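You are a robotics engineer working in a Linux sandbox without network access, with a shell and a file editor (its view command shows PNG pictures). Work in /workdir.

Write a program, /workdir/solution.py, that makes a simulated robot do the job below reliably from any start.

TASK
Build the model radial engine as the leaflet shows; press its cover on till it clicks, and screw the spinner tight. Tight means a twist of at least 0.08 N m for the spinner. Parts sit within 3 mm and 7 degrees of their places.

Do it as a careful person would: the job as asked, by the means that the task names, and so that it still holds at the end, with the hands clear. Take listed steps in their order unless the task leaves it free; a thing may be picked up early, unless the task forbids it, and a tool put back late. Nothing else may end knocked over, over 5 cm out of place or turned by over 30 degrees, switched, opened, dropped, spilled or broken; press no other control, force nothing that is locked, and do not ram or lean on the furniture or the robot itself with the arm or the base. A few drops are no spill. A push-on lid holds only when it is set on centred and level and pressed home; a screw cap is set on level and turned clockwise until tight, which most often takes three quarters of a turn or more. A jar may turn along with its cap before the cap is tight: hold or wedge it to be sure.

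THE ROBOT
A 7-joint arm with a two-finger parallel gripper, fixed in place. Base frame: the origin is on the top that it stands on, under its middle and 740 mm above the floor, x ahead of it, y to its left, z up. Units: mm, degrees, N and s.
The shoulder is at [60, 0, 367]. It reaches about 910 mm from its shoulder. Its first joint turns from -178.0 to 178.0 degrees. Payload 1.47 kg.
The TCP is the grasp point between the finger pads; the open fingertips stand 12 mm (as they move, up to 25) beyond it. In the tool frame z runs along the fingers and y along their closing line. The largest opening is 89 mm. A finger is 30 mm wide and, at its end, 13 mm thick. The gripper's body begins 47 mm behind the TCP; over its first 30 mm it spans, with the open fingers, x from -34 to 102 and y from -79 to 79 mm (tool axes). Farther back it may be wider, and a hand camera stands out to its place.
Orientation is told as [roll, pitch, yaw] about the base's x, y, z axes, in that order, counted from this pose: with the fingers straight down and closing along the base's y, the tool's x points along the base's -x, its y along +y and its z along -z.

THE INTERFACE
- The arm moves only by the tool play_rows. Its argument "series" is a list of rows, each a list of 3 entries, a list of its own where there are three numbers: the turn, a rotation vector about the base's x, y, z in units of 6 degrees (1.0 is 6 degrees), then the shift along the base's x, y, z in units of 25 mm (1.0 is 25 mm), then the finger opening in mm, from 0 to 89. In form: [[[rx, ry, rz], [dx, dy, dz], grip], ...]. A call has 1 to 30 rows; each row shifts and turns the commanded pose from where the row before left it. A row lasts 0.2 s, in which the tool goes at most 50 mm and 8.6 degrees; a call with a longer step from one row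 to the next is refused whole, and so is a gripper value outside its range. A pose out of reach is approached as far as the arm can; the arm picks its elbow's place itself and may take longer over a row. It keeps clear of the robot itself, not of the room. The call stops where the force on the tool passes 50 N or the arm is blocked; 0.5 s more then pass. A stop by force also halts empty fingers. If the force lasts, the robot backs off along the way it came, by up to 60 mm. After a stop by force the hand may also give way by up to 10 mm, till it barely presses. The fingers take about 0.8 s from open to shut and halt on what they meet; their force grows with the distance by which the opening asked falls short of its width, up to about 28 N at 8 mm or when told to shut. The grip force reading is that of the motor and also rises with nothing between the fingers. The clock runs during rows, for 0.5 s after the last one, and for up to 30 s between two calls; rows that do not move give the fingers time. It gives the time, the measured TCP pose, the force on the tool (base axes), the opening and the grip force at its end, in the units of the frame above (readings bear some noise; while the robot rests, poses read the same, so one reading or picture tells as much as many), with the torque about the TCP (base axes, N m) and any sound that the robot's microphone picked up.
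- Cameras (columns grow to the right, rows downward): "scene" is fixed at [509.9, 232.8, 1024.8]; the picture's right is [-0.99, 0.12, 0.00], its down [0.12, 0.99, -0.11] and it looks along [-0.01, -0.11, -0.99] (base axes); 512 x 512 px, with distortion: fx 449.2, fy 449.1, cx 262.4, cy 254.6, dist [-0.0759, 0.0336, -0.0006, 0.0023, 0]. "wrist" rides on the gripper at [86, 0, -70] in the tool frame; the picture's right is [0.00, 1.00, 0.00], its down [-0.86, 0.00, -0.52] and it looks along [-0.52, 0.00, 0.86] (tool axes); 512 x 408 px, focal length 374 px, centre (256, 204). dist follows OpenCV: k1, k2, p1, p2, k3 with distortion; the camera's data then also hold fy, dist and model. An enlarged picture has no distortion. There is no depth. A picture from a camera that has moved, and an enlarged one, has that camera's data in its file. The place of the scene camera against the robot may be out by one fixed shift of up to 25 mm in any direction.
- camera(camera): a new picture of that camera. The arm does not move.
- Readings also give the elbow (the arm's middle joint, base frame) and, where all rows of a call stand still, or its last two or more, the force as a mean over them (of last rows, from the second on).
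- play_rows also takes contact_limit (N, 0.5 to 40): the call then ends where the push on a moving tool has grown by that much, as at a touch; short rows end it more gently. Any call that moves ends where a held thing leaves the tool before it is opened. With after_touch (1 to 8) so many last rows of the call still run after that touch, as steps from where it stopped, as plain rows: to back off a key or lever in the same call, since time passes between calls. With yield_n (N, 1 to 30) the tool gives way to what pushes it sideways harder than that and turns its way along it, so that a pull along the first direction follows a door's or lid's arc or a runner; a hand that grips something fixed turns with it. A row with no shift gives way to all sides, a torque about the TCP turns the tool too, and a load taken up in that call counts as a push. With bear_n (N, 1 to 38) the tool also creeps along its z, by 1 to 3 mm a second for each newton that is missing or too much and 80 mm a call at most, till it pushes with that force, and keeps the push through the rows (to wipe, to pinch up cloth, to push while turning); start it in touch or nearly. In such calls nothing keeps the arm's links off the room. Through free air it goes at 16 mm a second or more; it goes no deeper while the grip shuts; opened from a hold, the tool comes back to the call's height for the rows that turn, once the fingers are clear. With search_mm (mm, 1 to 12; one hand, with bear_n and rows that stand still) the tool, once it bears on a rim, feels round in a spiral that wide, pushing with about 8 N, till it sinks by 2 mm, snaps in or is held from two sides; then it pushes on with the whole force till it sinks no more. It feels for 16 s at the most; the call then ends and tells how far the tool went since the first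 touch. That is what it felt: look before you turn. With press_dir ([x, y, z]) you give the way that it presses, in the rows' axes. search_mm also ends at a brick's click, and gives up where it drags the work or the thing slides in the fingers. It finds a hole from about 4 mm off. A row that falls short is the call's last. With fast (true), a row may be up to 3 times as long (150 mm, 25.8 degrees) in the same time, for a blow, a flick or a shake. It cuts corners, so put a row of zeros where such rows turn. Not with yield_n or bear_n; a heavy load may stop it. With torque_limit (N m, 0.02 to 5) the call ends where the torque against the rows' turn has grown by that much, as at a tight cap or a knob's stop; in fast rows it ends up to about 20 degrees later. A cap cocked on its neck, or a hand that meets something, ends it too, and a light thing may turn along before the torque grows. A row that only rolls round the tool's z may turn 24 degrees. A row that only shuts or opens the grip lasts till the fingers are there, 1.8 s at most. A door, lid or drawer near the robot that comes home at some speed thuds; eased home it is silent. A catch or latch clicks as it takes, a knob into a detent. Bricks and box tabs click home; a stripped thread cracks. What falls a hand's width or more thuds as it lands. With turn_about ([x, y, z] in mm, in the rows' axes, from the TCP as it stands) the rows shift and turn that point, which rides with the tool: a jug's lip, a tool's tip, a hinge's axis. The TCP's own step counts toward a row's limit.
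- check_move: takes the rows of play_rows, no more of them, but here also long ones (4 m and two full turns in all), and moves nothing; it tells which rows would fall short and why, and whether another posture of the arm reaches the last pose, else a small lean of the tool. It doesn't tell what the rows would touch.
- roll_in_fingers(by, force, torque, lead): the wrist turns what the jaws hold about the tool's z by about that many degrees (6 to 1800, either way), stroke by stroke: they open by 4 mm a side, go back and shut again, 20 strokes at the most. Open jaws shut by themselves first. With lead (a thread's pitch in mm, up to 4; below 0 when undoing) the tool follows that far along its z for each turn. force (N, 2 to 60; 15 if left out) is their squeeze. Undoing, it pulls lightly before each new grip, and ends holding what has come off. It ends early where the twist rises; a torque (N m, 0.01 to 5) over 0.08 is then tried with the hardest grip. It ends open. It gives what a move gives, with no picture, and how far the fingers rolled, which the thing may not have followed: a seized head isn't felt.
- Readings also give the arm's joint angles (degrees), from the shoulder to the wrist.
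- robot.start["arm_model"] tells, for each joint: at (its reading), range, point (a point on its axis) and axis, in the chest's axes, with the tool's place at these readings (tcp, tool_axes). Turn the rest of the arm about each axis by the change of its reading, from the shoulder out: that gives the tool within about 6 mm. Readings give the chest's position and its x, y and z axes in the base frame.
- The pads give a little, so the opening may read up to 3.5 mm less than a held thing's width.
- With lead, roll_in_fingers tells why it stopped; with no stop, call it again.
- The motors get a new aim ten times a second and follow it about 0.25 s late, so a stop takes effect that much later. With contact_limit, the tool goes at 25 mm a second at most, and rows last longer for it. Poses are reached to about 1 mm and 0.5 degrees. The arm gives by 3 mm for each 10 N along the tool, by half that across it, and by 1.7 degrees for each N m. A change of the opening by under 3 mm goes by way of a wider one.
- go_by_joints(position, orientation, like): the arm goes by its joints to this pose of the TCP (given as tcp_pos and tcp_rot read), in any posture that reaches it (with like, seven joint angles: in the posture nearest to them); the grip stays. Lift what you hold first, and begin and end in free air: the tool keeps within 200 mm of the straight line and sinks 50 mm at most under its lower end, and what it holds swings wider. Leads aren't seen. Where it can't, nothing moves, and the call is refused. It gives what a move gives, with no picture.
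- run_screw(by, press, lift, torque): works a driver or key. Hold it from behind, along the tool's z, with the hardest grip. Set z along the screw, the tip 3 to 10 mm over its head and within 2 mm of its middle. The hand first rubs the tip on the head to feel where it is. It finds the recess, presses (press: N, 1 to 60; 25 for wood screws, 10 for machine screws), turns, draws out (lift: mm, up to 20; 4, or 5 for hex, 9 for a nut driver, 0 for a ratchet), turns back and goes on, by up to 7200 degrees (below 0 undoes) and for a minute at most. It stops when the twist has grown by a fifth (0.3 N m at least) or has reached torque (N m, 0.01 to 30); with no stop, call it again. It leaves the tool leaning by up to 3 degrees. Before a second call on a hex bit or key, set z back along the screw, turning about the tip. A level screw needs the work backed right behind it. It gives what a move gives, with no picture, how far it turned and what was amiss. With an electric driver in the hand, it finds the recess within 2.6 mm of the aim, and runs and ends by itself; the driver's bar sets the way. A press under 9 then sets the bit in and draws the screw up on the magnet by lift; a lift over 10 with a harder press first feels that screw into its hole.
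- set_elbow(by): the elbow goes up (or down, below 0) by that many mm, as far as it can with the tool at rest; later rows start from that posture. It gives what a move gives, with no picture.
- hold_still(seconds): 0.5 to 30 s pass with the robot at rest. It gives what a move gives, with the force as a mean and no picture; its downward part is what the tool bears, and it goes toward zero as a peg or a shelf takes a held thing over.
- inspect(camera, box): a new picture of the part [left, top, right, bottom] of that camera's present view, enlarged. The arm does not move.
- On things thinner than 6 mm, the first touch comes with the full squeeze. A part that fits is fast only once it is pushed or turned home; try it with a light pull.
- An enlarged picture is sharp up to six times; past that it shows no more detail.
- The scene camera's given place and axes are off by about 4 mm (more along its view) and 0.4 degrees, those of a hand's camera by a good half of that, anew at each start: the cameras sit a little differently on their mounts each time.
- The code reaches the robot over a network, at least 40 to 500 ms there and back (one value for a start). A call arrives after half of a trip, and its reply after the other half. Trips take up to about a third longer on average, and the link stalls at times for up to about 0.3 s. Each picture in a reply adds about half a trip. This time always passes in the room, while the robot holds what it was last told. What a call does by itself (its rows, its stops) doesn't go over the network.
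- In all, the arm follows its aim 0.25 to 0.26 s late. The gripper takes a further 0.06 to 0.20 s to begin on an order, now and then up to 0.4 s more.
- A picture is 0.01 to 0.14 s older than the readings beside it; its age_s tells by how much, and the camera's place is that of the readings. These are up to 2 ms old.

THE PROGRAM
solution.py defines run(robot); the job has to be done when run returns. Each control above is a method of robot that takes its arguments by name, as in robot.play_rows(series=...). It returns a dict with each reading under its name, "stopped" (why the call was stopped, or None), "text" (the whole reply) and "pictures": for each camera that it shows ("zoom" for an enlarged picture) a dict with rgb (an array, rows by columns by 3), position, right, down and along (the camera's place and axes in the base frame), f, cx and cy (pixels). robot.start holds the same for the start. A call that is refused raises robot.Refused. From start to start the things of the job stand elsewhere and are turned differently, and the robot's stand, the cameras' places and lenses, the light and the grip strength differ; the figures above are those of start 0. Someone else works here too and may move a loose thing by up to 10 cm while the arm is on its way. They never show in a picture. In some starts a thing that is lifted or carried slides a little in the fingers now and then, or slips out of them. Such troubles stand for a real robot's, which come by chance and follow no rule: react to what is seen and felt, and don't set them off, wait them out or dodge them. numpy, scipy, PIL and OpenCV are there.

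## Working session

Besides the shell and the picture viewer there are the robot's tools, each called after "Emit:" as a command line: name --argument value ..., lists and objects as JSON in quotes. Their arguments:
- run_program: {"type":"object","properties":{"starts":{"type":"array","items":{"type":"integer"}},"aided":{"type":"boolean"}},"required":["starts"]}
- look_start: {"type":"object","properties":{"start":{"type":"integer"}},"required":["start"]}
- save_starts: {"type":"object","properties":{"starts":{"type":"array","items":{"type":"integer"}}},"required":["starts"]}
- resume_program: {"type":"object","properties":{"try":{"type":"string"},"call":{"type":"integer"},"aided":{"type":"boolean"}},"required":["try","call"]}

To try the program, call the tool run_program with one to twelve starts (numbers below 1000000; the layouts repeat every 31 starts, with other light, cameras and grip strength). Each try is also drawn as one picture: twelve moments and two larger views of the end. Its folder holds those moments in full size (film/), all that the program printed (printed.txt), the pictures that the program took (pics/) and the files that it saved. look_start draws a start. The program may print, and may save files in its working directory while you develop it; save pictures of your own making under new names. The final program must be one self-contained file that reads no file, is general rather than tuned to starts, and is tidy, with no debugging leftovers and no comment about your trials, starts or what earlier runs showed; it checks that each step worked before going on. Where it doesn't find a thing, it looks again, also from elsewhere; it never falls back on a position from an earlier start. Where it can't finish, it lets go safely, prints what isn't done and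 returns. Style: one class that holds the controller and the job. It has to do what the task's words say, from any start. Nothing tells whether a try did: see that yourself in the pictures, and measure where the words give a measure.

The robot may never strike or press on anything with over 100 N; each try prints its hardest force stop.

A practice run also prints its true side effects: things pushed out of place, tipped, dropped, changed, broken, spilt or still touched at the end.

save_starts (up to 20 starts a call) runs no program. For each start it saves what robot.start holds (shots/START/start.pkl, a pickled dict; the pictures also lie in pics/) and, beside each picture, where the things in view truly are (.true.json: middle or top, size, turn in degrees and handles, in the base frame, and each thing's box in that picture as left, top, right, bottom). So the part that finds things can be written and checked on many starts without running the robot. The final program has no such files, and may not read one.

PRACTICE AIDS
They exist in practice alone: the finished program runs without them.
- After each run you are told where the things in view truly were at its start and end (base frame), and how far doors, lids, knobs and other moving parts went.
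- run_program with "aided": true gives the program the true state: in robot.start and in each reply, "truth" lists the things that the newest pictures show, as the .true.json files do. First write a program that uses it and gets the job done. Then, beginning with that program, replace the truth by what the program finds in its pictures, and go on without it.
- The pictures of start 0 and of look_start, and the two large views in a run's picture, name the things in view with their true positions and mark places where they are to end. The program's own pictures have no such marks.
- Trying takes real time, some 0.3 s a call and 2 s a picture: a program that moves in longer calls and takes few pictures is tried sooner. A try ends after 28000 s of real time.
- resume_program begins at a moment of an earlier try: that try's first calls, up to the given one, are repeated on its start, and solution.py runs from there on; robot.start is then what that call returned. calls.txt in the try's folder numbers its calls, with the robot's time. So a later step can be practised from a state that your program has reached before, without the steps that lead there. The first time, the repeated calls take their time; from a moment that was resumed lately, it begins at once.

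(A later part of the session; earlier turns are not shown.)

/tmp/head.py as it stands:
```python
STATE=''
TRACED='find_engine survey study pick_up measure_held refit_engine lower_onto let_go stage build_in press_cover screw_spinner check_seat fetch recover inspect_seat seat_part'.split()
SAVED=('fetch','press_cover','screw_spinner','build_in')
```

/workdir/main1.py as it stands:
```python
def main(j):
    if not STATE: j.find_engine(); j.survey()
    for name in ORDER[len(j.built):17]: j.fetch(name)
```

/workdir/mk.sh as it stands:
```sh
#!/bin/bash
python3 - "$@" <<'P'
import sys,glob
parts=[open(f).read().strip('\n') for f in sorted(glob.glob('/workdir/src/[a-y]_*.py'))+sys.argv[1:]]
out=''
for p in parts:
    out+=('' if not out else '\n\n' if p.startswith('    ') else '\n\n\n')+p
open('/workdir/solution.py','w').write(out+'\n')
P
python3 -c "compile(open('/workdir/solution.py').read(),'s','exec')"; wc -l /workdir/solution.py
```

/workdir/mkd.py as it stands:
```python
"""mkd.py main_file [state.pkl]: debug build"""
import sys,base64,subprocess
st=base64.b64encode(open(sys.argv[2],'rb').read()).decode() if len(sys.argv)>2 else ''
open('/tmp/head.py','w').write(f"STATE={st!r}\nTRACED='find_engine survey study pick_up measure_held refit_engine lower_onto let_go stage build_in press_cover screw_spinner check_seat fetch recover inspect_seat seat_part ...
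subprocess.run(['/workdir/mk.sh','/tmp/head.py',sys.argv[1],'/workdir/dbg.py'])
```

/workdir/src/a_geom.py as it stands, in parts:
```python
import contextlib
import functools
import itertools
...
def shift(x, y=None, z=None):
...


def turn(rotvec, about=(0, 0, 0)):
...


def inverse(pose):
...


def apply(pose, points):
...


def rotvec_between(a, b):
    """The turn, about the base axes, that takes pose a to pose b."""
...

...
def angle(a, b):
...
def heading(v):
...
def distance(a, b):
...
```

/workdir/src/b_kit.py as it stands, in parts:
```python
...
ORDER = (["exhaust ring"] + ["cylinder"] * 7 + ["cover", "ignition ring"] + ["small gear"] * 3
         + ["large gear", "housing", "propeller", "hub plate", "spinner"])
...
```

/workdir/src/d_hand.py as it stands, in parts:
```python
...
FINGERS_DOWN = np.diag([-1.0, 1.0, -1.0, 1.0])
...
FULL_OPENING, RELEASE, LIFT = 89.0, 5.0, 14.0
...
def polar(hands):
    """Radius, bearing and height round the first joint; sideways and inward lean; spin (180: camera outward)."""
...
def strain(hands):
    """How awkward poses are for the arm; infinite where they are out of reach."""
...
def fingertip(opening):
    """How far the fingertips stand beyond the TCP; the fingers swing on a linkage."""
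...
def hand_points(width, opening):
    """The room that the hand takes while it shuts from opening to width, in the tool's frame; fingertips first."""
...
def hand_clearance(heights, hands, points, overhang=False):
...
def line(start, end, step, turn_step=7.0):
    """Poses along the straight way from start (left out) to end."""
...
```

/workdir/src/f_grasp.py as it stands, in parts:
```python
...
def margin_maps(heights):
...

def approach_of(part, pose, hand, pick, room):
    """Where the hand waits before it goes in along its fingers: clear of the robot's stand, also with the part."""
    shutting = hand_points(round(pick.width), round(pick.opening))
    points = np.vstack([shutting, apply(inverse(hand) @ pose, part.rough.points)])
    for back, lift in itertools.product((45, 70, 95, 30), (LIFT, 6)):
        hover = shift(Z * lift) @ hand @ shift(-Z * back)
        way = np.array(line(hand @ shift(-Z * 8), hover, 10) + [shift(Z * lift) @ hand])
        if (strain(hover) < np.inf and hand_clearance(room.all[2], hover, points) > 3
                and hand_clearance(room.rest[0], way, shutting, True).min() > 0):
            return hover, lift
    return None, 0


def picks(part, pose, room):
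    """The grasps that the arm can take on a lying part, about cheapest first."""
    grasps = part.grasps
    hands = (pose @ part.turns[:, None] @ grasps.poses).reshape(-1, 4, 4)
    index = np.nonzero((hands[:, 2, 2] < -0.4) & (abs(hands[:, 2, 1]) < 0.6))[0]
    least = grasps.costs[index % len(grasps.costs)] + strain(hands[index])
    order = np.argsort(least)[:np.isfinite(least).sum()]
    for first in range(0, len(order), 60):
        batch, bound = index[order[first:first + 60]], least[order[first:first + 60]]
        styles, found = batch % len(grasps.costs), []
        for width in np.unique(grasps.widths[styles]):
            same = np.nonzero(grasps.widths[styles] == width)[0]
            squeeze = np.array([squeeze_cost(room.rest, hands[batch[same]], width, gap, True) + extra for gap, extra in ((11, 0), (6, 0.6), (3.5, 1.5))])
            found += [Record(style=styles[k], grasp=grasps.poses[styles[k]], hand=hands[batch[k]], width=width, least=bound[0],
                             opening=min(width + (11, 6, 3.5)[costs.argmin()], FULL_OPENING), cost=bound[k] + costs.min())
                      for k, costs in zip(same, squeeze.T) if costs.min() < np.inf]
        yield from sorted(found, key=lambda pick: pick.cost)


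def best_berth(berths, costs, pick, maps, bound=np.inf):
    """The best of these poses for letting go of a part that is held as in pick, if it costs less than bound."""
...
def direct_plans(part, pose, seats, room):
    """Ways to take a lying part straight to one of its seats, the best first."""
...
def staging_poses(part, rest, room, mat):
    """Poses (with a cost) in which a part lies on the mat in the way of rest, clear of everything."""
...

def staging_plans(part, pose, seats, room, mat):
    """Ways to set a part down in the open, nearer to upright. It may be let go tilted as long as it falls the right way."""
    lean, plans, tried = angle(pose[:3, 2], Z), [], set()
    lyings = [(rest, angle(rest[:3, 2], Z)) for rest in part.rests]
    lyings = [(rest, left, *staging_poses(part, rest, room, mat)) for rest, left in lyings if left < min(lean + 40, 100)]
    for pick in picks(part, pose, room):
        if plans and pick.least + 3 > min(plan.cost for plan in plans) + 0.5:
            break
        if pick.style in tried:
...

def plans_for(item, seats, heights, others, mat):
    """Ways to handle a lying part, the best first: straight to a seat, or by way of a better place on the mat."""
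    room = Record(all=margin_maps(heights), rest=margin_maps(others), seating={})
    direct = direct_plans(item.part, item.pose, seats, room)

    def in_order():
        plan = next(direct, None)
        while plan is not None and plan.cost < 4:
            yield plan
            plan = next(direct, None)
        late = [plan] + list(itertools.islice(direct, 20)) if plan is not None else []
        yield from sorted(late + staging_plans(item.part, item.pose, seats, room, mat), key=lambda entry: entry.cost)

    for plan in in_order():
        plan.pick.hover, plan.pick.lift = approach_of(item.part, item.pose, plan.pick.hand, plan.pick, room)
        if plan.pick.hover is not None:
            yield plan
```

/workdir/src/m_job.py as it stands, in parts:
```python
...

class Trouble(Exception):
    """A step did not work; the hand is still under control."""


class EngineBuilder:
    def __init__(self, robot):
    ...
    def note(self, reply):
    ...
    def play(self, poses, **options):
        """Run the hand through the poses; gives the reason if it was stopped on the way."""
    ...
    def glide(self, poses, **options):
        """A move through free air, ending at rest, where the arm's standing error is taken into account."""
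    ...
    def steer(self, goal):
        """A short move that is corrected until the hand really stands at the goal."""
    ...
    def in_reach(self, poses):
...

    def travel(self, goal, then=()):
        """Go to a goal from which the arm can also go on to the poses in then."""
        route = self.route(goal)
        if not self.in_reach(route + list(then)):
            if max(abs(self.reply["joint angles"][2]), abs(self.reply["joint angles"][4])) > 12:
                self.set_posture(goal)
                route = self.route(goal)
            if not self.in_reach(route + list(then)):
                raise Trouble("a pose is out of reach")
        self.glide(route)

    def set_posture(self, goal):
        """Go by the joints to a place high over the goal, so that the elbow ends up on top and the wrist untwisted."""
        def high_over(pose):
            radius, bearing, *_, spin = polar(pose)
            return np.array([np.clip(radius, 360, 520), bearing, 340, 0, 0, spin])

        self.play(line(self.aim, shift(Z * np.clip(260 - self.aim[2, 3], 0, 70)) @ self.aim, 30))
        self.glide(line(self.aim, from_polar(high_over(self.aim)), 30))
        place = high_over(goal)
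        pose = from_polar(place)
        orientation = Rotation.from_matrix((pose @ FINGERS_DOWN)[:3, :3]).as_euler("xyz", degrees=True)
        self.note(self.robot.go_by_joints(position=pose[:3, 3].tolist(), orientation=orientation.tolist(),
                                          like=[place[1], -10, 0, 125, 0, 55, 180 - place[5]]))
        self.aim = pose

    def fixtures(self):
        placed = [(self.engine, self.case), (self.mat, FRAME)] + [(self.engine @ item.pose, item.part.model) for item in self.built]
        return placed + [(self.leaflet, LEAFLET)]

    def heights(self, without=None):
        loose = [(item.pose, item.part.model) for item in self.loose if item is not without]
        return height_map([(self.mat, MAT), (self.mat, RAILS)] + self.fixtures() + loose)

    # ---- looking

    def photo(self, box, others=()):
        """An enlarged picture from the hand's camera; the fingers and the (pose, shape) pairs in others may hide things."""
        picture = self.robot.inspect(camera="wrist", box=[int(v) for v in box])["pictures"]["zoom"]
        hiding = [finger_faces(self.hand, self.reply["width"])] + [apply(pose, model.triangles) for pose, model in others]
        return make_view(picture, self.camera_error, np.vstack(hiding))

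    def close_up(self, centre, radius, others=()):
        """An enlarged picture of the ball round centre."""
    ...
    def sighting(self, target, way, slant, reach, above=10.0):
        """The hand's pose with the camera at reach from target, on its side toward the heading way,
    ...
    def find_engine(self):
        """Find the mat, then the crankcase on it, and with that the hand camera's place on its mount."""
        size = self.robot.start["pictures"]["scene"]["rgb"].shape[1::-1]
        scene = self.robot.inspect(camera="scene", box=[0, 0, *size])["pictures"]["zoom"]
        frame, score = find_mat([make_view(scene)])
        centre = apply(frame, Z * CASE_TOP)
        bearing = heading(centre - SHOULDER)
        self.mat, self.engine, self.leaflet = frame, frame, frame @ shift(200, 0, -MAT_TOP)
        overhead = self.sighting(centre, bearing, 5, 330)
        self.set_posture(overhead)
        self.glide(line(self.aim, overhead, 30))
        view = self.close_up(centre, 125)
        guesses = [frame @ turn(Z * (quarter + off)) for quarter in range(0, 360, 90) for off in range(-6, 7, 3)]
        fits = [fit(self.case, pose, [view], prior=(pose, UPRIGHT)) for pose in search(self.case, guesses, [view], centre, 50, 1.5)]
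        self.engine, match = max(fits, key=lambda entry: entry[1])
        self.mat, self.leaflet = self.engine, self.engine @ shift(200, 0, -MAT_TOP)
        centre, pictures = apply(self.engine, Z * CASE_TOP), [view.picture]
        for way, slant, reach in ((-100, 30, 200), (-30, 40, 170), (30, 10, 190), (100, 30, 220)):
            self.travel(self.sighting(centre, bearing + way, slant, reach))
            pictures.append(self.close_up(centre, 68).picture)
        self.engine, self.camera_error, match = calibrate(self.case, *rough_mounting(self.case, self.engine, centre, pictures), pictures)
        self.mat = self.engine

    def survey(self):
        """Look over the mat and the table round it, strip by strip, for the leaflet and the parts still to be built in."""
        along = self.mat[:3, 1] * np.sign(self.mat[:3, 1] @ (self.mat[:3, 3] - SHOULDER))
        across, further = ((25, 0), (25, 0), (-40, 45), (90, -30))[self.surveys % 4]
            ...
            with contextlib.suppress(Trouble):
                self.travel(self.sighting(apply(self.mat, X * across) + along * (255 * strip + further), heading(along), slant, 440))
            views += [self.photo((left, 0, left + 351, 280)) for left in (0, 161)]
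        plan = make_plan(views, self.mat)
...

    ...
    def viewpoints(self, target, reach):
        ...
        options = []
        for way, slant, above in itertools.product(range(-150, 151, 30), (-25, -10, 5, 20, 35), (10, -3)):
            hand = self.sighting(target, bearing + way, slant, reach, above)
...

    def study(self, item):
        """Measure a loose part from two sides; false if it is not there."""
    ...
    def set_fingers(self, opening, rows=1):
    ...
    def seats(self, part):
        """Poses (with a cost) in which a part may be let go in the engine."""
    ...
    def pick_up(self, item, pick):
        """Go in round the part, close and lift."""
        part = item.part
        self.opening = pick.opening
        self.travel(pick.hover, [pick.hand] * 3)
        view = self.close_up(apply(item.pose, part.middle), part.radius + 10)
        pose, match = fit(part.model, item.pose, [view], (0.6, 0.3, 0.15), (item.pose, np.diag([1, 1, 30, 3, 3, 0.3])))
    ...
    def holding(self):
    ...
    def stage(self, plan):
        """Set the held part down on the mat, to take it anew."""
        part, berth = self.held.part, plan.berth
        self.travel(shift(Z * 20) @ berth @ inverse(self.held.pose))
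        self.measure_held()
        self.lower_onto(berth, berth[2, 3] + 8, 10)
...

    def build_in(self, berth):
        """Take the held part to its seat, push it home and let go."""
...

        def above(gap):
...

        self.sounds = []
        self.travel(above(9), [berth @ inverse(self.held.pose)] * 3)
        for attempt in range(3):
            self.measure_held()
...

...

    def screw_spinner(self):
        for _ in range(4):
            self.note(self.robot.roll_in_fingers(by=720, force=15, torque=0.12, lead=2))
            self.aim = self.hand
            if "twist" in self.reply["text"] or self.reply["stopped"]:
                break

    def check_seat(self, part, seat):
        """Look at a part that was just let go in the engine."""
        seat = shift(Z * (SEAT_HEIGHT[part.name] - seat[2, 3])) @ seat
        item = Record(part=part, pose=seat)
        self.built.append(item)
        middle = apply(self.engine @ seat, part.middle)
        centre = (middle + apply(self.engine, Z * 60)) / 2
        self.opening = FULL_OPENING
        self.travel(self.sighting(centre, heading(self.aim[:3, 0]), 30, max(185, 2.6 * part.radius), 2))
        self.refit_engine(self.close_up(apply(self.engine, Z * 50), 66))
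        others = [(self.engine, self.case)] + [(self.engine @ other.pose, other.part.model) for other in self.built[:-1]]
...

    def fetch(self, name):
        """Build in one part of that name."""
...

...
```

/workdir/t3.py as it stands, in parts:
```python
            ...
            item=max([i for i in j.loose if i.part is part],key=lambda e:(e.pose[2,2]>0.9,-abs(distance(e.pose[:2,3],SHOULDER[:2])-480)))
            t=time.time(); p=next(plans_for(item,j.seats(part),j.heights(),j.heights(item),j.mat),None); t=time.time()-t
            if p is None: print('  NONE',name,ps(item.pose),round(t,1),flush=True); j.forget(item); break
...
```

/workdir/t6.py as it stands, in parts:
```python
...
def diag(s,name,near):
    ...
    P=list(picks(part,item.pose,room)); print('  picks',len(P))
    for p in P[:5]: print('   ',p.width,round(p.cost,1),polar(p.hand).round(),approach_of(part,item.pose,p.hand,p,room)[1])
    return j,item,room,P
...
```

```bash
cd /workdir && python3 - <<'E'
p='src/f_grasp.py'; s=open(p).read()
a=s.index('def staging_plans'); b=s.index('def plans_for')
s=s[:a]+'''def lyings_of(part, pose, room, mat):
    """The ways of lying on the mat that a part can be turned to from pose: (rest, its lean, poses, costs)."""
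    leans = [(rest, angle(rest[:3, 2], Z)) for rest in part.rests]
    return [(rest, lean, *staging_poses(part, rest, room, mat)) for rest, lean in leans if lean < min(angle(pose[:3, 2], Z) + 40, 100)]


def set_downs(part, pick, lyings, room, bound=np.inf):
    """Ways to set a held part down in the open. It may be let go tilted as long as it falls the right way."""
    axis = pick.grasp[:3, 1]
    for rest, lean, poses, costs in lyings:
        if abs((rest[:3, :3] @ axis)[2]) > 0.15 or not len(poses):
            continue
        for tilt in np.arange(-3, 4) / 3 * (part.topple if lean < 1 else 10):
            tilted = turn(axis * tilt, part.middle)
            if (rest @ tilted @ pick.grasp)[2, 2] < -0.4:
                rise = apply(rest, part.model.points)[:, 2].min() - apply(rest @ tilted, part.model.points)[:, 2].min()
                extra = pick.cost + 3 + lean / 15 + (tilt / 20) ** 2
                cost, berth = best_berth(shift(Z * rise) @ poses @ tilted, costs + extra, pick, room.rest, bound)
                if berth is not None:
                    bound = min(bound, cost + 0.5)
                    yield Record(pick=pick, berth=berth, final=False, cost=cost, settled=shift(-Z * rise) @ berth @ inverse(tilted))


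def staging_plans(part, pose, seats, room, mat):
    """Ways to move a part into the open and nearer to upright, rated with the grasp that can follow."""
    lyings, plans, tried, bound = lyings_of(part, pose, room, mat), [], set(), np.inf
    for pick in picks(part, pose, room):
        if pick.least + 3 > bound:
            break
        if pick.style not in tried and can_approach(part, pose, pick, room):
            tried.add(pick.style)
            plans += set_downs(part, pick, lyings, room, bound)
            bound = min([plan.cost + (0.5 if len(tried) > 8 else 3) for plan in plans] + [np.inf])
    plans = sorted(plans, key=lambda plan: plan.cost)
    for rank, plan in enumerate(plans):
        sequel = next(direct_plans(part, plan.settled, seats, room), None) if rank < 6 else None
        plan.cost += 6 if sequel is None else min(sequel.cost, 6)
    return plans


def plans_for(item, seats, room, mat):
    """Ways to handle a lying part, the best first: straight to a seat, or by way of a better place on the mat."""
    direct = (plan for plan in direct_plans(item.part, item.pose, seats, room) if can_approach(item.part, item.pose, plan.pick, room))
    plan = next(direct, None)
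    while plan is not None and plan.cost < 4:
        yield plan
        plan = next(direct, None)
    late = [plan] + list(itertools.islice(direct, 8)) if plan is not None else []
    yield from sorted(late + staging_plans(item.part, item.pose, seats, room, mat), key=lambda entry: entry.cost)
'''
a=s.index('def approach_of'); b=s.index('def picks')
s=s[:a]+'''def can_approach(part, pose, pick, room):
    """Gives the pick a place where the hand waits before it goes in along its fingers: clear of the robot's stand,
    also with the part. False if there is none."""
    shutting = hand_points(round(pick.width), round(pick.opening))
    points = np.vstack([shutting, apply(inverse(pick.hand) @ pose, part.rough.points)])
    for back, pick.lift in itertools.product((45, 70, 95, 120, 30), (LIFT, 6, 2)):
        pick.hover = shift(Z * pick.lift) @ pick.hand @ shift(-Z * back)
        way = np.array(line(pick.hand @ shift(-Z * 8), pick.hover, 10) + [shift(Z * pick.lift) @ pick.hand])
        if (strain(pick.hover) < np.inf and hand_clearance(room.all[2], pick.hover, points) > 3
                and hand_clearance(room.rest[0], way, shutting, True).min() > 0):
            return True
    return False


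'''+s[b:]
open(p,'w').write(s)

p='src/m_job.py'; s=open(p).read()
s=s.replace('''class Trouble(Exception):
    """A step did not work; the hand is still under control."""


''','').replace('Trouble','RuntimeError')
a=s.index('    def travel'); b=s.index('    def set_posture')
s=s[:a]+'''    def travel(self, goal, then=()):
        """Go to a goal from which the arm can also go on to the poses in then; false if it is out of reach."""
        route = self.route(goal)
        if not self.in_reach(route + list(then)):
            if max(abs(self.reply["joint angles"][2]), abs(self.reply["joint angles"][4])) < 12:
                return False
            self.set_posture(goal)
            route = self.route(goal)
            if not self.in_reach(route + list(then)):
                return False
        self.glide(route)
        return True

'''+s[b:]
s=s.replace('''    # ---- looking
''','''    def room(self, item=None):
        """Height maps with and without a loose part, widened by some margins."""
        return Record(all=margin_maps(self.heights()), rest=margin_maps(self.heights(item)), seating={})

    # ---- looking
''')
s=s.replace('''            with contextlib.suppress(RuntimeError):
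                self.travel(self.sighting(apply(self.mat, X * across) + along * (255 * strip + further), heading(along), slant, 440))
''','''            self.travel(self.sighting(apply(self.mat, X * across) + along * (255 * strip + further), heading(along), slant, 440))
''')
s=s.replace("itertools.product(range(-150, 151, 30), (-25, -10, 5, 20, 35), (10, -3))","itertools.product(range(-150, 151, 30), (-40, -25, -10, 5, 20, 35, 48, 60), (10, -3))")
s=s.replace('''        self.opening = pick.opening
        self.travel(pick.hover, [pick.hand] * 3)
        view = self''','''        view = self''')
s=s.replace('''        self.travel(shift(Z * 20) @ berth @ inverse(self.held.pose))
''','''        if not self.travel(shift(Z * 20) @ berth @ inverse(self.held.pose)):
            raise RuntimeError("the place on the mat is out of reach")
''')
s=s.replace('''        self.travel(above(9), [berth @ inverse(self.held.pose)] * 3)
''','''        if not self.travel(above(9), [berth @ inverse(self.held.pose)] * 3):
            raise RuntimeError(f"the seat of the {part.name} is out of reach")
''')
a=s.index('    def screw_spinner'); b=s.index('    def check_seat')
s=s[:a]+'''    def screw_spinner(self):
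        """Take the spinner along its axis and turn it until it is tight."""
        top = self.hand @ self.held.pose
        coaxial = shift(*self.engine[:2, 3], top[2, 3] + 2.5 + fingertip(self.held.width)) @ turn(Z * (heading(self.hand[:3, 1]) - 90)) @ FINGERS_DOWN
        if distance(coaxial[:2, 3], self.hand[:2, 3]) > 1.2 or angle(self.hand[:3, 2], -Z) > 1.5:
            self.play([self.hand])
            self.set_fingers(self.held.width + 10, 2)
            self.glide(line(self.aim, shift(Z * 8) @ self.aim, 4) + line(shift(Z * 8) @ self.aim, shift(Z * 8) @ coaxial, 4))
            self.steer(coaxial)
        for _ in range(4):
            self.note(self.robot.roll_in_fingers(by=720, force=15, torque=0.12, lead=1.1))
            self.aim = self.hand
            if "rose to the torque" in self.reply["text"]:
                return
        raise RuntimeError("the spinner is not tight")

'''+s[b:]
a=s.index('    def fetch')
s=s[:a]+'''    def reach_for(self, part):
        """Measure the handiest loose part of a kind and go to it. Gives it and the plan for it."""
        def unhandy(item):
            return item.pose[2, 2] < 0.9, abs(polar(item.pose)[0] - 480)

        for item in sorted((item for item in self.loose if item.part is part), key=unhandy):
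            if not item.studied and not self.study(item):
                self.doubted.append(item.middle)
                raise RuntimeError(f"the {part.name} is not where it was")
            fresh = (plan for plan in plans_for(item, self.seats(part), self.room(item), self.mat) if all(
                distance(plan.pick.hand[:3, 3], hand[:3, 3]) > 8 or np.linalg.norm(rotvec_between(plan.pick.hand, hand)) > 8
                for hand in self.tried))
            for plan in itertools.islice(fresh, 8):
                self.tried.append(plan.pick.hand)
                self.opening = plan.pick.opening
                if self.travel(plan.pick.hover, [plan.pick.hand] * 3):
                    return item, plan
        raise RuntimeError(f"no {part.name} can be taken")

    def put_down(self):
        """Set the held part down on the mat, however it sits in the fingers."""
        part, room = self.held.part, self.room()
        pick = Record(grasp=inverse(self.held.pose), width=self.held.width, cost=0.0)
        plans = set_downs(part, pick, lyings_of(part, self.hand @ self.held.pose, room, self.mat), room)
        self.stage(min(plans, key=lambda plan: plan.cost))

    def recover(self):
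        """After a step that failed: free the hand and look at everything anew."""
        self.play(line(self.aim, shift(Z * 20) @ self.aim, 5))
        if self.held is not None and self.holding():
            self.put_down()
        else:
            self.held = None
            self.survey()

    def fetch(self, name):
        """Build in one part of that name."""
        self.tried = []
        for _ in range(8):
            try:
                item, plan = self.reach_for(self.kit[name])
                self.pick_up(item, plan.pick)
                if plan.final:
                    self.build_in(plan.berth)
                    return
                self.stage(plan)
            except RuntimeError as trouble:
                print(f"{trouble}; trying again")
                self.recover()
        raise RuntimeError(f"the {name} is not built in")

    def build(self):
        self.find_engine()
        self.survey()
        for name in ORDER:
            self.fetch(name)
'''
open(p,'w').write(s)
p='src/a_geom.py'; s=open(p).read(); s=s.replace('import contextlib\n',''); open(p,'w').write(s)
p='t3.py'; s=open(p).read(); s=s.replace("j.heights(),j.heights(item),j.mat","j.room(item),j.mat"); open(p,'w').write(s)
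p='t6.py'; s=open(p).read(); s=s.replace("approach_of(part,item.pose,p.hand,p,room)[1]","can_approach(part,item.pose,p,room)"); open(p,'w').write(s)
p='main1.py'; s=open(p).read(); s=s.replace(":17]",":18]"); open(p,'w').write(s)
p='mkd.py'; s=open(p).read(); s=s.replace("recover inspect_seat seat_part","recover put_down set_posture"); open(p,'w').write(s)
E
(python3 t3.py 32 33 34 35 36 37 38 39 > /tmp/a.txt 2>&1 & python3 t3.py 40 41 42 43 44 45 46 > /tmp/b.txt 2>&1; wait); cat /tmp/a.txt /tmp/b.txt | cut -c1-150 | sed 's/  */ /g'
```

```text
start 32
 exhaust ring r778 tilt8 STAGE cost 6.2 (2.0) w9.8 o11 [ -0. -32. 180.] [673. 1. 40. -1. -40. 179.] tilt 0 t2.9
 cylinder r462 tilt0 STAGE cost 4.8 (1.4) w54.4 o11 [ 0. 0. 226.] [608. 8. 35. -0. -0. 187.] tilt 0 t4.0
 cylinder r173 tilt0 final cost 3.5 (3.0) w19.9 o11 [ 5. 9. 150.] [518. 20. 74. -7. 7. 225.] tilt 0 t0.6
 ignition ring r786 tilt14 STAGE cost 8.1 (3.7) w5.6 o11 [-22. -30. 151.] [597. -4. 52. 2. -34. 184.] tilt 16 t1.5
start 33
 cylinder r333 tilt0 STAGE cost 5.6 (1.9) w54.4 o11 [ 0. -0. 247.] [551. 5. 44. -0. -0. 175.] tilt 0 t2.0
 cylinder r161 tilt24 STAGE cost 13.9 (7.9) w21.9 o11 [ 39. 14. 128.] [324. 26. 55. -3. 42. 184.] tilt 18 t1.5
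 cylinder r122 tilt0 STAGE cost 6.8 (2.2) w54.4 o11 [ 1. 30. 179.] [556. 3. 42. 1. 21. 177.] tilt 9 t1.4
 cylinder r423 tilt91 STAGE cost 17.7 (2.6) w54.4 o11 [ 0. 2. 298.] [559. 4. 42. 0. 0. 176.] tilt 90 t1.4
 cylinder r564 tilt90 STAGE cost 9.6 (2.3) w54.4 o11 [ -2. -30. 176.] [315. 27. 40. -10. 31. 198.] tilt 28 t5.2
 ignition ring r736 tilt9 final cost 5.0 (3.1) w76.0 o11 [-11. -7. 146.] [412. 9. 89. 13. -15. 221.] tilt 0 t1.5
 small gear r748 tilt0 final cost 6.1 (1.8) w13.5 o11 [ 2. -20. 185.] [400. 12. 107. -13. -15. 138.] tilt 0 t6.0
start 34
 NONE cylinder [167.35 75.29 11.54] yaw -39.85 tilt 26.64 0.4
start 35
 cylinder r478 tilt0 STAGE cost 5.0 (1.8) w54.4 o11 [ 0. 0. 170.] [600. 13. 44. -0. -0. 182.] tilt 0 t1.5
 cylinder r513 tilt0 STAGE cost 5.1 (1.8) w54.4 o11 [ 0. -0. 158.] [410. 48. 44. -0. -0. 177.] tilt 0 t1.6
 cylinder r237 tilt0 STAGE cost 5.8 (1.9) w54.4 o11 [ 9. 5. 120.] [394. 66. 38. 1. 10. 174.] tilt 0 t2.2
 small gear r812 tilt0 STAGE cost 8.9 (3.4) w13.5 o11 [ -5. -30. 170.] [398. 70. 40. 2. -30. 185.] tilt 0 t6.5
 NONE hub plate [475.54 133.69 9.79] yaw 0.78 tilt 0.00 1.1
start 36
 cylinder r463 tilt0 STAGE cost 5.3 (2.0) w54.4 o11 [-0. -0. 87.] [350. 34. 44. -0. -0. 176.] tilt 0 t1.6
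 cylinder r576 tilt0 STAGE cost 5.1 (1.5) w54.4 o11 [ -0. -0. 249.] [654. 2. 35. -0. -0. 178.] tilt 0 t3.2
 cylinder r231 tilt0 final cost 4.5 (4.3) w19.9 o11 [ 0. -0. 275.] [512. 10. 79. 0. 0. 132.] tilt 0 t2.5
 large gear r762 tilt0 final cost 4.3 (2.2) w18.3 o11 [ -0. -20. 180.] [471. 15. 118. 0. -20. 180.] tilt 0 t6.6
 propeller r192 tilt0 final cost 3.0 (2.9) w23.9 o11 [ 9. 4. 114.] [479. 15. 128. 0. 10. 177.] tilt 0 t0.3
start 37
 cylinder r407 tilt0 STAGE cost 5.1 (1.8) w54.4 o11 [ 0. -0. 160.] [376. 55. 44. -0. -0. 185.] tilt 0 t1.6
 cylinder r184 tilt0 final cost 4.9 (4.1) w19.9 o11 [ 10. 2. 283.] [392. 23. 73. 9. -4. 247.] tilt 0 t1.4
 ignition ring r717 tilt15 STAGE cost 5.2 (1.6) w5.6 o11 [ 8. -17. 183.] [361. 63. 41. -2. -30. 177.] tilt 0 t1.7
start 38
 cylinder r576 tilt0 STAGE cost 4.4 (1.0) w54.4 o11 [ -0. -0. 165.] [541. -2. 35. 0. -0. 182.] tilt 0 t1.7
 cylinder r218 tilt0 STAGE cost 8.5 (4.5) w54.4 o11 [ 27. 12. 114.] [552. -2. 43. -1. 21. 182.] tilt 9 t1.4
 NONE cylinder [154.6 74.83 0. ] yaw 79.97 tilt 0.00 0.4
 cylinder r120 tilt0 STAGE cost 7.1 (1.8) w19.9 o11 [ 8. 39. 169.] [537. -2. 45. -1. 22. 182.] tilt 18 t1.1
 small gear r753 tilt0 final cost 6.3 (2.0) w13.5 o11 [ 2. -20. 185.] [399. 12. 107. -13. -15. 138.] tilt 0 t4.7
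start 39
 cylinder r164 tilt0 STAGE cost 7.2 (2.9) w54.4 o11 [ 12. 16. 143.] [366. 46. 37. 0. 20. 179.] tilt 0 t1.6
 large gear r750 tilt0 final cost 4.5 (2.3) w18.3 o11 [ 1. -20. 183.] [444. 22. 118. -3. -20. 173.] tilt 0 t6.5
start 40
 cylinder r260 tilt21 STAGE cost 6.3 (2.4) w54.4 o11 [ -8. 18. 158.] [372. 45. 43. 0. 21. 180.] tilt 9 t1.9
 cylinder r191 tilt0 final cost 3.3 (2.4) w19.9 o11 [ 6. 8. 142.] [425. 15. 74. -10. 3. 255.] tilt 0 t0.5
 cylinder r160 tilt0 STAGE cost 7.3 (2.9) w54.4 o11 [ 18. 24. 144.] [368. 45. 45. -0. 21. 180.] tilt 9 t2.2
 cylinder r333 tilt94 STAGE cost 9.5 (3.0) w54.4 o11 [-23. 5. 253.] [595. 3. 37. -3. -52. 177.] tilt 18 t8.5
 small gear r736 tilt0 final cost 3.7 (3.0) w13.5 o11 [ -0. -10. 180.] [464. 23. 108. 1. -10. 187.] tilt 0 t0.8
start 41
 exhaust ring r697 tilt7 STAGE cost 5.2 (1.9) w11.3 o11 [ 6. 4. 104.] [602. 13. 37. -0. -0. 182.] tilt 0 t3.1
 cylinder r286 tilt0 STAGE cost 4.9 (1.0) w54.4 o11 [ -0. -0. 172.] [362. 46. 35. -0. -0. 179.] tilt 0 t2.6
 small gear r438 tilt0 final cost 3.7 (3.0) w13.5 o11 [ 0. -0. 102.] [470. 23. 107. 0. 0. 187.] tilt 0 t0.8
 large gear r459 tilt48 final cost 4.0 (1.8) w18.3 o11 [-12. 15. 65.] [453. 23. 112. -4. 30. 187.] tilt 0 t0.8
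 NONE propeller [173.34 69.21 10.01] yaw 89.01 tilt 0.00 0.3
start 42
 cylinder r207 tilt0 STAGE cost 5.6 (1.6) w54.4 o11 [ 6. 19. 161.] [393. -77. 37. -1. 20. 182.] tilt 0 t2.8
start 43
 exhaust ring r762 tilt8 STAGE cost 6.5 (2.4) w9.8 o11 [ 16. -33. 193.] [677. -1. 41. 1. -40. 181.] tilt 0 t1.4
 cylinder r425 tilt0 STAGE cost 5.5 (1.8) w54.4 o11 [ 0. 0. 219.] [605. 9. 44. -0. -0. 186.] tilt 0 t2.0
 cylinder r369 tilt0 STAGE cost 5.0 (1.4) w54.4 o11 [ 3. -10. 195.] [653. -3. 38. 1. -10. 183.] tilt 0 t2.4
 cylinder r201 tilt27 STAGE cost 6.3 (1.5) w19.9 o11 [ -7. 23. 154.] [360. -10. 44. 3. 31. 175.] tilt 9 t1.2
 small gear r799 tilt90 STAGE cost 10.7 (3.1) w13.5 o11 [ -8. -39. 167.] [379. 30. 40. 0. 18. 180.] tilt 32 t4.7
 large gear r464 tilt41 final cost 4.8 (1.4) w18.3 o11 [ 1. -0. 282.] [478. 9. 114. -4. 40. 186.] tilt 0 t10.1
start 44
 cylinder r573 tilt0 STAGE cost 5.8 (1.9) w54.4 o11 [ -0. -0. 243.] [657. 16. 44. -0. -0. 179.] tilt 0 t2.9
 cylinder r293 tilt90 STAGE cost 16.9 (1.9) w54.4 o11 [ 9. 4. 122.] [351. 47. 39. 0. 10. 178.] tilt 90 t3.0
 cylinder r361 tilt90 STAGE cost 8.1 (2.9) w54.4 o11 [ -2. -40. 178.] [367. 47. 38. 1. 41. 178.] tilt 9 t6.5
 ignition ring r813 tilt8 final cost 4.0 (2.5) w12.4 o11 [ -1. -22. 175.] [442. 23. 99. -11. -28. 158.] tilt 0 t2.2
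 small gear r730 tilt0 final cost 4.4 (2.5) w13.5 o11 [ 1. -10. 185.] [476. 22. 107. 8. 6. 308.] tilt 0 t5.5
start 45
 cylinder r163 tilt0 STAGE cost 6.5 (2.1) w54.4 o11 [ -2. 20. 186.] [327. 18. 40. 0. 11. 177.] tilt 9 t1.5
start 46
 cylinder r453 tilt0 STAGE cost 5.2 (1.8) w54.4 o11 [ 0. 0. 208.] [610. 11. 44. -0. -0. 184.] tilt 0 t1.6
 cylinder r408 tilt91 STAGE cost 16.6 (1.6) w21.0 o11 [ 0. 1. 130.] [367. 46. 39. -0. -0. 179.] tilt 90 t3.9
 cylinder r363 tilt91 STAGE cost 7.9 (2.3) w54.4 o11 [ -5. 30. 190.] [546. 4. 42. -3. -42. 176.] tilt 18 t1.9
 cylinder r362 tilt90 STAGE cost 9.3 (2.7) w54.4 o11 [-20. 1. 268.] [546. 4. 37. 10. -51. 191.] tilt 18 t5.2
 NONE ignition ring [902. 229. 0.] yaw 92.00 tilt 0.00 0.2
```

```bash
cd /workdir && python3 mkd.py main1.py
```

```text
1577 /workdir/solution.py
```

Emit:
run_program --starts '[62,63,64,66,71,73,74,75]'

```text
start 62: the program ran to its end; ended at 1003 s after 572 calls; force stops 0; side effects: none; picture: runs/027_start62/film.png
truly, at the start (base frame, mm): exhaust ring middle [774.0, -77.0, 16.0], turned 169.0 degrees; finned cylinder middle [486.0, 175.0, 21.0], turned 170.0 degrees; finned cylinder middle [243.0, -38.0, 21.0], turned 33.0 degrees; finned cylinder middle [454.0, 235.0, 11.0], turned 164.0 degrees; finned cylinder middle [354.0, 166.0, 21.0], turned 123.0 degrees; finned cylinder middle [365.0, 10.0, 21.0], turned -29.0 degrees; finned cylinder middle [330.0, 72.0, 21.0], turned 167.0 degrees; finned cylinder middle [274.0, 170.0, 21.0], turned 166.0 degrees; ignition ring middle [594.0, 207.0, 16.0], turned -167.0 degrees; large gear middle [653.0, -113.0, 15.0], turned -135.0 degrees; small gear middle [407.0, 184.0, 15.0], turned 51.0 degrees; small gear middle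 [437.0, 132.0, 15.0], turned 147.0 degrees; small gear middle [673.0, -68.0, 15.0], turned -165.0 degrees; gear housing middle [683.0, 111.0, 22.0], turned 90.0 degrees; propeller middle [330.0, -87.0, 16.0], turned 180.0 degrees; hub plate middle [526.0, -65.0, 19.0], turned 180.0 degrees
truly, at the end (base frame, mm): exhaust ring middle [520.0, 71.0, 32.0], turned 180.0 degrees; finned cylinder middle [470.0, 81.0, 56.0], turned 167.0 degrees; finned cylinder middle [542.0, 116.0, 56.0], turned 64.0 degrees; finned cylinder middle [480.0, 39.0, 56.0], turned -141.0 degrees; finned cylinder middle [569.0, 82.0, 56.0], turned 13.0 degrees; finned cylinder middle [560.0, 39.0, 56.0], turned -39.0 degrees; finned cylinder middle [498.0, 116.0, 56.0], turned 116.0 degrees; finned cylinder middle [520.0, 20.0, 56.0], turned -90.0 degrees; ignition ring middle [520.0, 71.0, 75.0], turned 175.0 degrees; gear housing middle [520.0, 70.0, 88.0], turned 109.0 degrees; propeller middle [519.0, 70.0, 105.0], turned -178.0 degrees; hub plate middle [520.0, 71.0, 112.0], turned -165.0 degrees; crankcase cover middle [520.0, 70.0, 77.0], turned 61.0 degrees; spinner middle [520.0, 70.0, 128.0], turned -114.0 degrees; crankcase middle [520.0, 70.0, 68.0], turned -180.0 degrees; engine kit board middle [520.0, 45.0, 9.0], turned 180.0 degrees
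the small gear is not where it was; trying again
built 18 robot t 1002.3 real 1911 calls 572

start 63: the simulator could not run this start; take another

start 64: the program ran to its end; ended at 1120 s after 785 calls; force stops 0; side effects: none; picture: runs/027_start64/film.png
truly, at the start (base frame, mm): exhaust ring middle [692.0, -53.0, 16.0], turned 180.0 degrees; finned cylinder middle [379.0, 3.0, 21.0], turned -67.0 degrees; finned cylinder middle [356.0, 126.0, 21.0], turned -55.0 degrees; finned cylinder middle [509.0, 188.0, 21.0], turned -65.0 degrees; finned cylinder middle [159.0, 122.0, 17.0], turned 163.0 degrees; finned cylinder middle [307.0, 223.0, 11.0], turned 19.0 degrees; finned cylinder middle [462.0, -146.0, 11.0], turned 8.0 degrees; ignition ring middle [794.0, 65.0, 12.0], turned -80.0 degrees; large gear middle [393.0, 188.0, 15.0], turned 86.0 degrees; small gear middle [670.0, 187.0, 15.0], turned 55.0 degrees; small gear middle [807.0, -27.0, 5.0], turned 170.0 degrees; small gear middle [620.0, 168.0, 15.0], turned -7.0 degrees; gear housing middle [761.0, 196.0, 19.0], turned -38.0 degrees; propeller middle [280.0, -87.0, 16.0], turned 180.0 degrees; hub plate middle [476.0, -65.0, 19.0], turned 180.0 degrees; crankcase cover middle [558.0, -67.0, 21.0], turned 180.0 degrees
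truly, at the end (base frame, mm): exhaust ring middle [469.0, 70.0, 32.0], turned -180.0 degrees; finned cylinder middle [430.0, 38.0, 56.0], turned -141.0 degrees; finned cylinder middle [448.0, 115.0, 56.0], turned 116.0 degrees; finned cylinder middle [470.0, 19.0, 56.0], turned -90.0 degrees; finned cylinder middle [420.0, 81.0, 56.0], turned 167.0 degrees; finned cylinder middle [492.0, 115.0, 56.0], turned 64.0 degrees; finned cylinder middle [519.0, 81.0, 56.0], turned 13.0 degrees; finned cylinder middle [510.0, 38.0, 56.0], turned -39.0 degrees; ignition ring middle [469.0, 70.0, 75.0], turned -1.0 degrees; gear housing middle [470.0, 70.0, 88.0], turned -21.0 degrees; propeller middle [470.0, 69.0, 105.0], turned -179.0 degrees; hub plate middle [478.0, -52.0, 18.0], turned -161.0 degrees; crankcase cover middle [470.0, 70.0, 77.0], turned -180.0 degrees; spinner middle [442.0, 238.0, 14.0], turned 79.0 degrees; crankcase middle [470.0, 70.0, 68.0], turned 180.0 degrees; engine kit board middle [470.0, 45.0, 9.0], turned 180.0 degrees
the cylinder is not where it was; trying again
the fingers missed the hub plate; trying again
the fingers missed the hub plate; trying again
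the fingers missed the hub plate; trying again
the fingers missed the hub plate; trying again
the hub plate is not where it was; trying again
the hub plate is not where it was; trying again
the hub plate is not where it was; trying again
the hub plate is not where it was; trying again
^^^^^^^^^
  File "solution.py", line 1469, in fetch
    raise RuntimeError(f"the {name} is not built in")
RuntimeError: the hub plate is not built in

built 16 robot t 1119.3 real 1813 calls 785

start 66: the program ran to its end; ended at 1086 s after 679 calls; force stops 0; side effects: none; picture: runs/027_start66/film.png
truly, at the start (base frame, mm): exhaust ring middle [759.0, 128.0, 16.0], turned 177.0 degrees; finned cylinder middle [564.0, 386.0, 21.0], turned 18.0 degrees; finned cylinder middle [266.0, 431.0, 11.0], turned -35.0 degrees; finned cylinder middle [251.0, 348.0, 21.0], turned 148.0 degrees; finned cylinder middle [172.0, 283.0, 21.0], turned 15.0 degrees; finned cylinder middle [183.0, 202.0, 21.0], turned -93.0 degrees; finned cylinder middle [447.0, 374.0, 21.0], turned -98.0 degrees; finned cylinder middle [342.0, 428.0, 11.0], turned -55.0 degrees; ignition ring middle [702.0, 267.0, 16.0], turned 180.0 degrees; large gear middle [584.0, 198.0, 15.0], turned -135.0 degrees; small gear middle [795.0, 344.0, 5.0], turned 48.0 degrees; small gear middle [386.0, 172.0, 15.0], turned -64.0 degrees; small gear middle [546.0, 204.0, 15.0], turned 166.0 degrees; gear housing middle [676.0, 417.0, 19.0], turned 99.0 degrees; propeller middle [280.0, 113.0, 16.0], turned 180.0 degrees; hub plate middle [476.0, 135.0, 19.0], turned 180.0 degrees
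truly, at the end (base frame, mm): exhaust ring middle [471.0, 270.0, 32.0], turned -180.0 degrees; finned cylinder middle [493.0, 316.0, 56.0], turned 64.0 degrees; finned cylinder middle [421.0, 282.0, 56.0], turned 167.0 degrees; finned cylinder middle [448.0, 316.0, 56.0], turned 116.0 degrees; finned cylinder middle [510.0, 239.0, 56.0], turned -39.0 degrees; finned cylinder middle [471.0, 219.0, 56.0], turned -90.0 degrees; finned cylinder middle [430.0, 239.0, 56.0], turned -141.0 degrees; finned cylinder middle [520.0, 282.0, 56.0], turned 13.0 degrees; ignition ring middle [470.0, 270.0, 75.0], turned 179.0 degrees; gear housing middle [470.0, 270.0, 88.0], turned 84.0 degrees; propeller middle [470.0, 270.0, 105.0], turned -180.0 degrees; hub plate middle [470.0, 271.0, 112.0], turned -165.0 degrees; crankcase cover middle [470.0, 270.0, 77.0], turned 179.0 degrees; spinner middle [470.0, 270.0, 128.0], turned 69.0 degrees; crankcase middle [470.0, 270.0, 68.0], turned -180.0 degrees; engine kit board middle [470.0, 245.0, 9.0], turned 180.0 degrees
the arm was stopped (stopped in row 3: the arm was blocked (arm near the robot's body); the commanded pose is now the measured one); trying again
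the fingers missed the propeller; trying again
built 18 robot t 1085.0 real 1963 calls 679

start 71: the program ran to its end; ended at 1033 s after 643 calls; force stops 0; side effects: none; picture: runs/027_start71/film.png
truly, at the start (base frame, mm): exhaust ring middle [758.0, -23.0, 13.0], turned -81.0 degrees; finned cylinder middle [158.0, 322.0, 11.0], turned 56.0 degrees; finned cylinder middle [157.0, 239.0, 17.0], turned 137.0 degrees; finned cylinder middle [205.0, 181.0, 21.0], turned 1.0 degrees; finned cylinder middle [336.0, 295.0, 21.0], turned 27.0 degrees; finned cylinder middle [288.0, 161.0, 21.0], turned 138.0 degrees; finned cylinder middle [176.0, 107.0, 21.0], turned -86.0 degrees; finned cylinder middle [238.0, 65.0, 21.0], turned 162.0 degrees; ignition ring middle [482.0, 284.0, 16.0], turned 5.0 degrees; large gear middle [573.0, 279.0, 15.0], turned 96.0 degrees; small gear middle [658.0, 148.0, 15.0], turned -39.0 degrees; small gear middle [366.0, 106.0, 15.0], turned 61.0 degrees; small gear middle [750.0, 261.0, 15.0], turned 142.0 degrees; gear housing middle [754.0, 102.0, 22.0], turned 112.0 degrees; propeller middle [280.0, 13.0, 16.0], turned -180.0 degrees; hub plate middle [476.0, 35.0, 19.0], turned -180.0 degrees
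truly, at the end (base frame, mm): exhaust ring middle [471.0, 171.0, 32.0], turned 180.0 degrees; finned cylinder middle [510.0, 139.0, 56.0], turned -39.0 degrees; finned cylinder middle [448.0, 216.0, 56.0], turned 116.0 degrees; finned cylinder middle [492.0, 216.0, 56.0], turned 64.0 degrees; finned cylinder middle [519.0, 182.0, 56.0], turned 13.0 degrees; finned cylinder middle [430.0, 139.0, 56.0], turned -141.0 degrees; finned cylinder middle [470.0, 120.0, 56.0], turned -90.0 degrees; finned cylinder middle [421.0, 182.0, 56.0], turned 167.0 degrees; ignition ring middle [470.0, 171.0, 75.0], turned -3.0 degrees; gear housing middle [470.0, 171.0, 88.0], turned 127.0 degrees; propeller middle [470.0, 170.0, 105.0], turned 179.0 degrees; hub plate middle [470.0, 171.0, 112.0], turned -134.0 degrees; crankcase cover middle [470.0, 171.0, 77.0], turned 180.0 degrees; spinner middle [470.0, 171.0, 128.0], turned -83.0 degrees; crankcase middle [470.0, 171.0, 68.0], turned 180.0 degrees; engine kit board middle [470.0, 145.0, 9.0], turned 180.0 degrees
the fingers missed the hub plate; trying again
the fingers missed the hub plate; trying again
built 18 robot t 1032.0 real 1915 calls 643

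start 73: the program ran to its end; ended at 1121 s after 664 calls; force stops 0; side effects: none; picture: runs/027_start73/film.png
truly, at the start (base frame, mm): exhaust ring middle [381.0, -597.0, 16.0], turned 135.0 degrees; finned cylinder middle [240.0, -404.0, 21.0], turned 144.0 degrees; finned cylinder middle [119.0, -393.0, 21.0], turned 130.0 degrees; finned cylinder middle [61.0, -293.0, 21.0], turned -113.0 degrees; finned cylinder middle [413.0, -494.0, 21.0], turned -103.0 degrees; finned cylinder middle [17.0, -238.0, 21.0], turned 122.0 degrees; finned cylinder middle [235.0, -144.0, 21.0], turned -53.0 degrees; finned cylinder middle [104.0, -202.0, 21.0], turned 173.0 degrees; ignition ring middle [517.0, -563.0, 16.0], turned 53.0 degrees; large gear middle [415.0, -404.0, 15.0], turned -94.0 degrees; small gear middle [621.0, -424.0, 5.0], turned -176.0 degrees; small gear middle [276.0, -229.0, 15.0], turned -167.0 degrees; small gear middle [188.0, -307.0, 15.0], turned 71.0 degrees; gear housing middle [530.0, -384.0, 22.0], turned 63.0 degrees; propeller middle [358.0, -246.0, 16.0], turned -40.0 degrees; hub plate middle [220.0, -453.0, 19.0], turned 135.0 degrees
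truly, at the end (base frame, mm): exhaust ring middle [312.0, -353.0, 32.0], turned 134.0 degrees; finned cylinder middle [284.0, -310.0, 56.0], turned 122.0 degrees; finned cylinder middle [276.0, -389.0, 56.0], turned -135.0 degrees; finned cylinder middle [317.0, -403.0, 56.0], turned -84.0 degrees; finned cylinder middle [354.0, -379.0, 56.0], turned -32.0 degrees; finned cylinder middle [359.0, -336.0, 56.0], turned 19.0 degrees; finned cylinder middle [328.0, -305.0, 56.0], turned 71.0 degrees; finned cylinder middle [261.0, -347.0, 56.0], turned 174.0 degrees; ignition ring middle [312.0, -353.0, 75.0], turned 136.0 degrees; gear housing middle [312.0, -353.0, 88.0], turned 26.0 degrees; propeller middle [311.0, -353.0, 105.0], turned -45.0 degrees; hub plate middle [312.0, -352.0, 112.0], turned 162.0 degrees; crankcase cover middle [311.0, -353.0, 77.0], turned 135.0 degrees; spinner middle [311.0, -353.0, 128.0], turned 133.0 degrees; crankcase middle [311.0, -353.0, 68.0], turned 135.0 degrees; engine kit board middle [294.0, -371.0, 9.0], turned 135.0 degrees
the cylinder is not where it was; trying again
the arm was stopped (stopped in row 9: the held thing left the tool; the commanded pose is now the measured one); trying again
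the fingers missed the hub plate; trying again
built 18 robot t 1120.0 real 2072 calls 664

start 74: the program ran to its end; ended at 954 s after 568 calls; force stops 0; side effects: none; picture: runs/027_start74/film.png
truly, at the start (base frame, mm): exhaust ring middle [812.0, -124.0, 12.0], turned -111.0 degrees; finned cylinder middle [414.0, -9.0, 21.0], turned -173.0 degrees; finned cylinder middle [422.0, 70.0, 21.0], turned -64.0 degrees; finned cylinder middle [421.0, 225.0, 11.0], turned -20.0 degrees; finned cylinder middle [537.0, 204.0, 21.0], turned 149.0 degrees; finned cylinder middle [210.0, 128.0, 18.0], turned -154.0 degrees; finned cylinder middle [360.0, 154.0, 21.0], turned -31.0 degrees; finned cylinder middle [400.0, -97.0, 21.0], turned -139.0 degrees; ignition ring middle [830.0, 56.0, 15.0], turned 12.0 degrees; large gear middle [507.0, -123.0, 10.0], turned -82.0 degrees; small gear middle [834.0, 179.0, 7.0], turned -89.0 degrees; small gear middle [335.0, 202.0, 15.0], turned -179.0 degrees; small gear middle [726.0, 48.0, 15.0], turned -18.0 degrees; gear housing middle [748.0, 154.0, 22.0], turned -77.0 degrees; propeller middle [280.0, -116.0, 15.0], turned -92.0 degrees; hub plate middle [526.0, -65.0, 19.0], turned -180.0 degrees
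truly, at the end (base frame, mm): exhaust ring middle [521.0, 70.0, 32.0], turned 0.0 degrees; finned cylinder middle [520.0, 19.0, 56.0], turned -90.0 degrees; finned cylinder middle [560.0, 39.0, 56.0], turned -39.0 degrees; finned cylinder middle [570.0, 81.0, 56.0], turned 13.0 degrees; finned cylinder middle [470.0, 81.0, 56.0], turned 167.0 degrees; finned cylinder middle [542.0, 116.0, 56.0], turned 64.0 degrees; finned cylinder middle [480.0, 39.0, 56.0], turned -141.0 degrees; finned cylinder middle [498.0, 116.0, 56.0], turned 116.0 degrees; ignition ring middle [519.0, 70.0, 75.0], turned -1.0 degrees; large gear middle [508.0, -123.0, 10.0], turned -83.0 degrees; small gear middle [834.0, 177.0, 7.0], turned -87.0 degrees; small gear middle [520.0, 52.0, 81.0], turned -147.0 degrees; small gear middle [535.0, 79.0, 81.0], turned 12.0 degrees; gear housing middle [748.0, 154.0, 22.0], turned -77.0 degrees; propeller middle [280.0, -116.0, 15.0], turned -92.0 degrees; hub plate middle [526.0, -65.0, 19.0], turned 180.0 degrees
the small gear is not where it was; trying again
no small gear can be taken; trying again
no small gear can be taken; trying again
the fingers missed the small gear; trying again
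no small gear can be taken; trying again
no small gear can be taken; trying again
no small gear can be taken; trying again
no small gear can be taken; trying again
^^^^^^^^
  File "solution.py", line 1469, in fetch
    raise RuntimeError(f"the {name} is not built in")
RuntimeError: the small gear is not built in

built 12 robot t 953.0 real 1412 calls 568

start 75: the simulator could not run this start; take another
```

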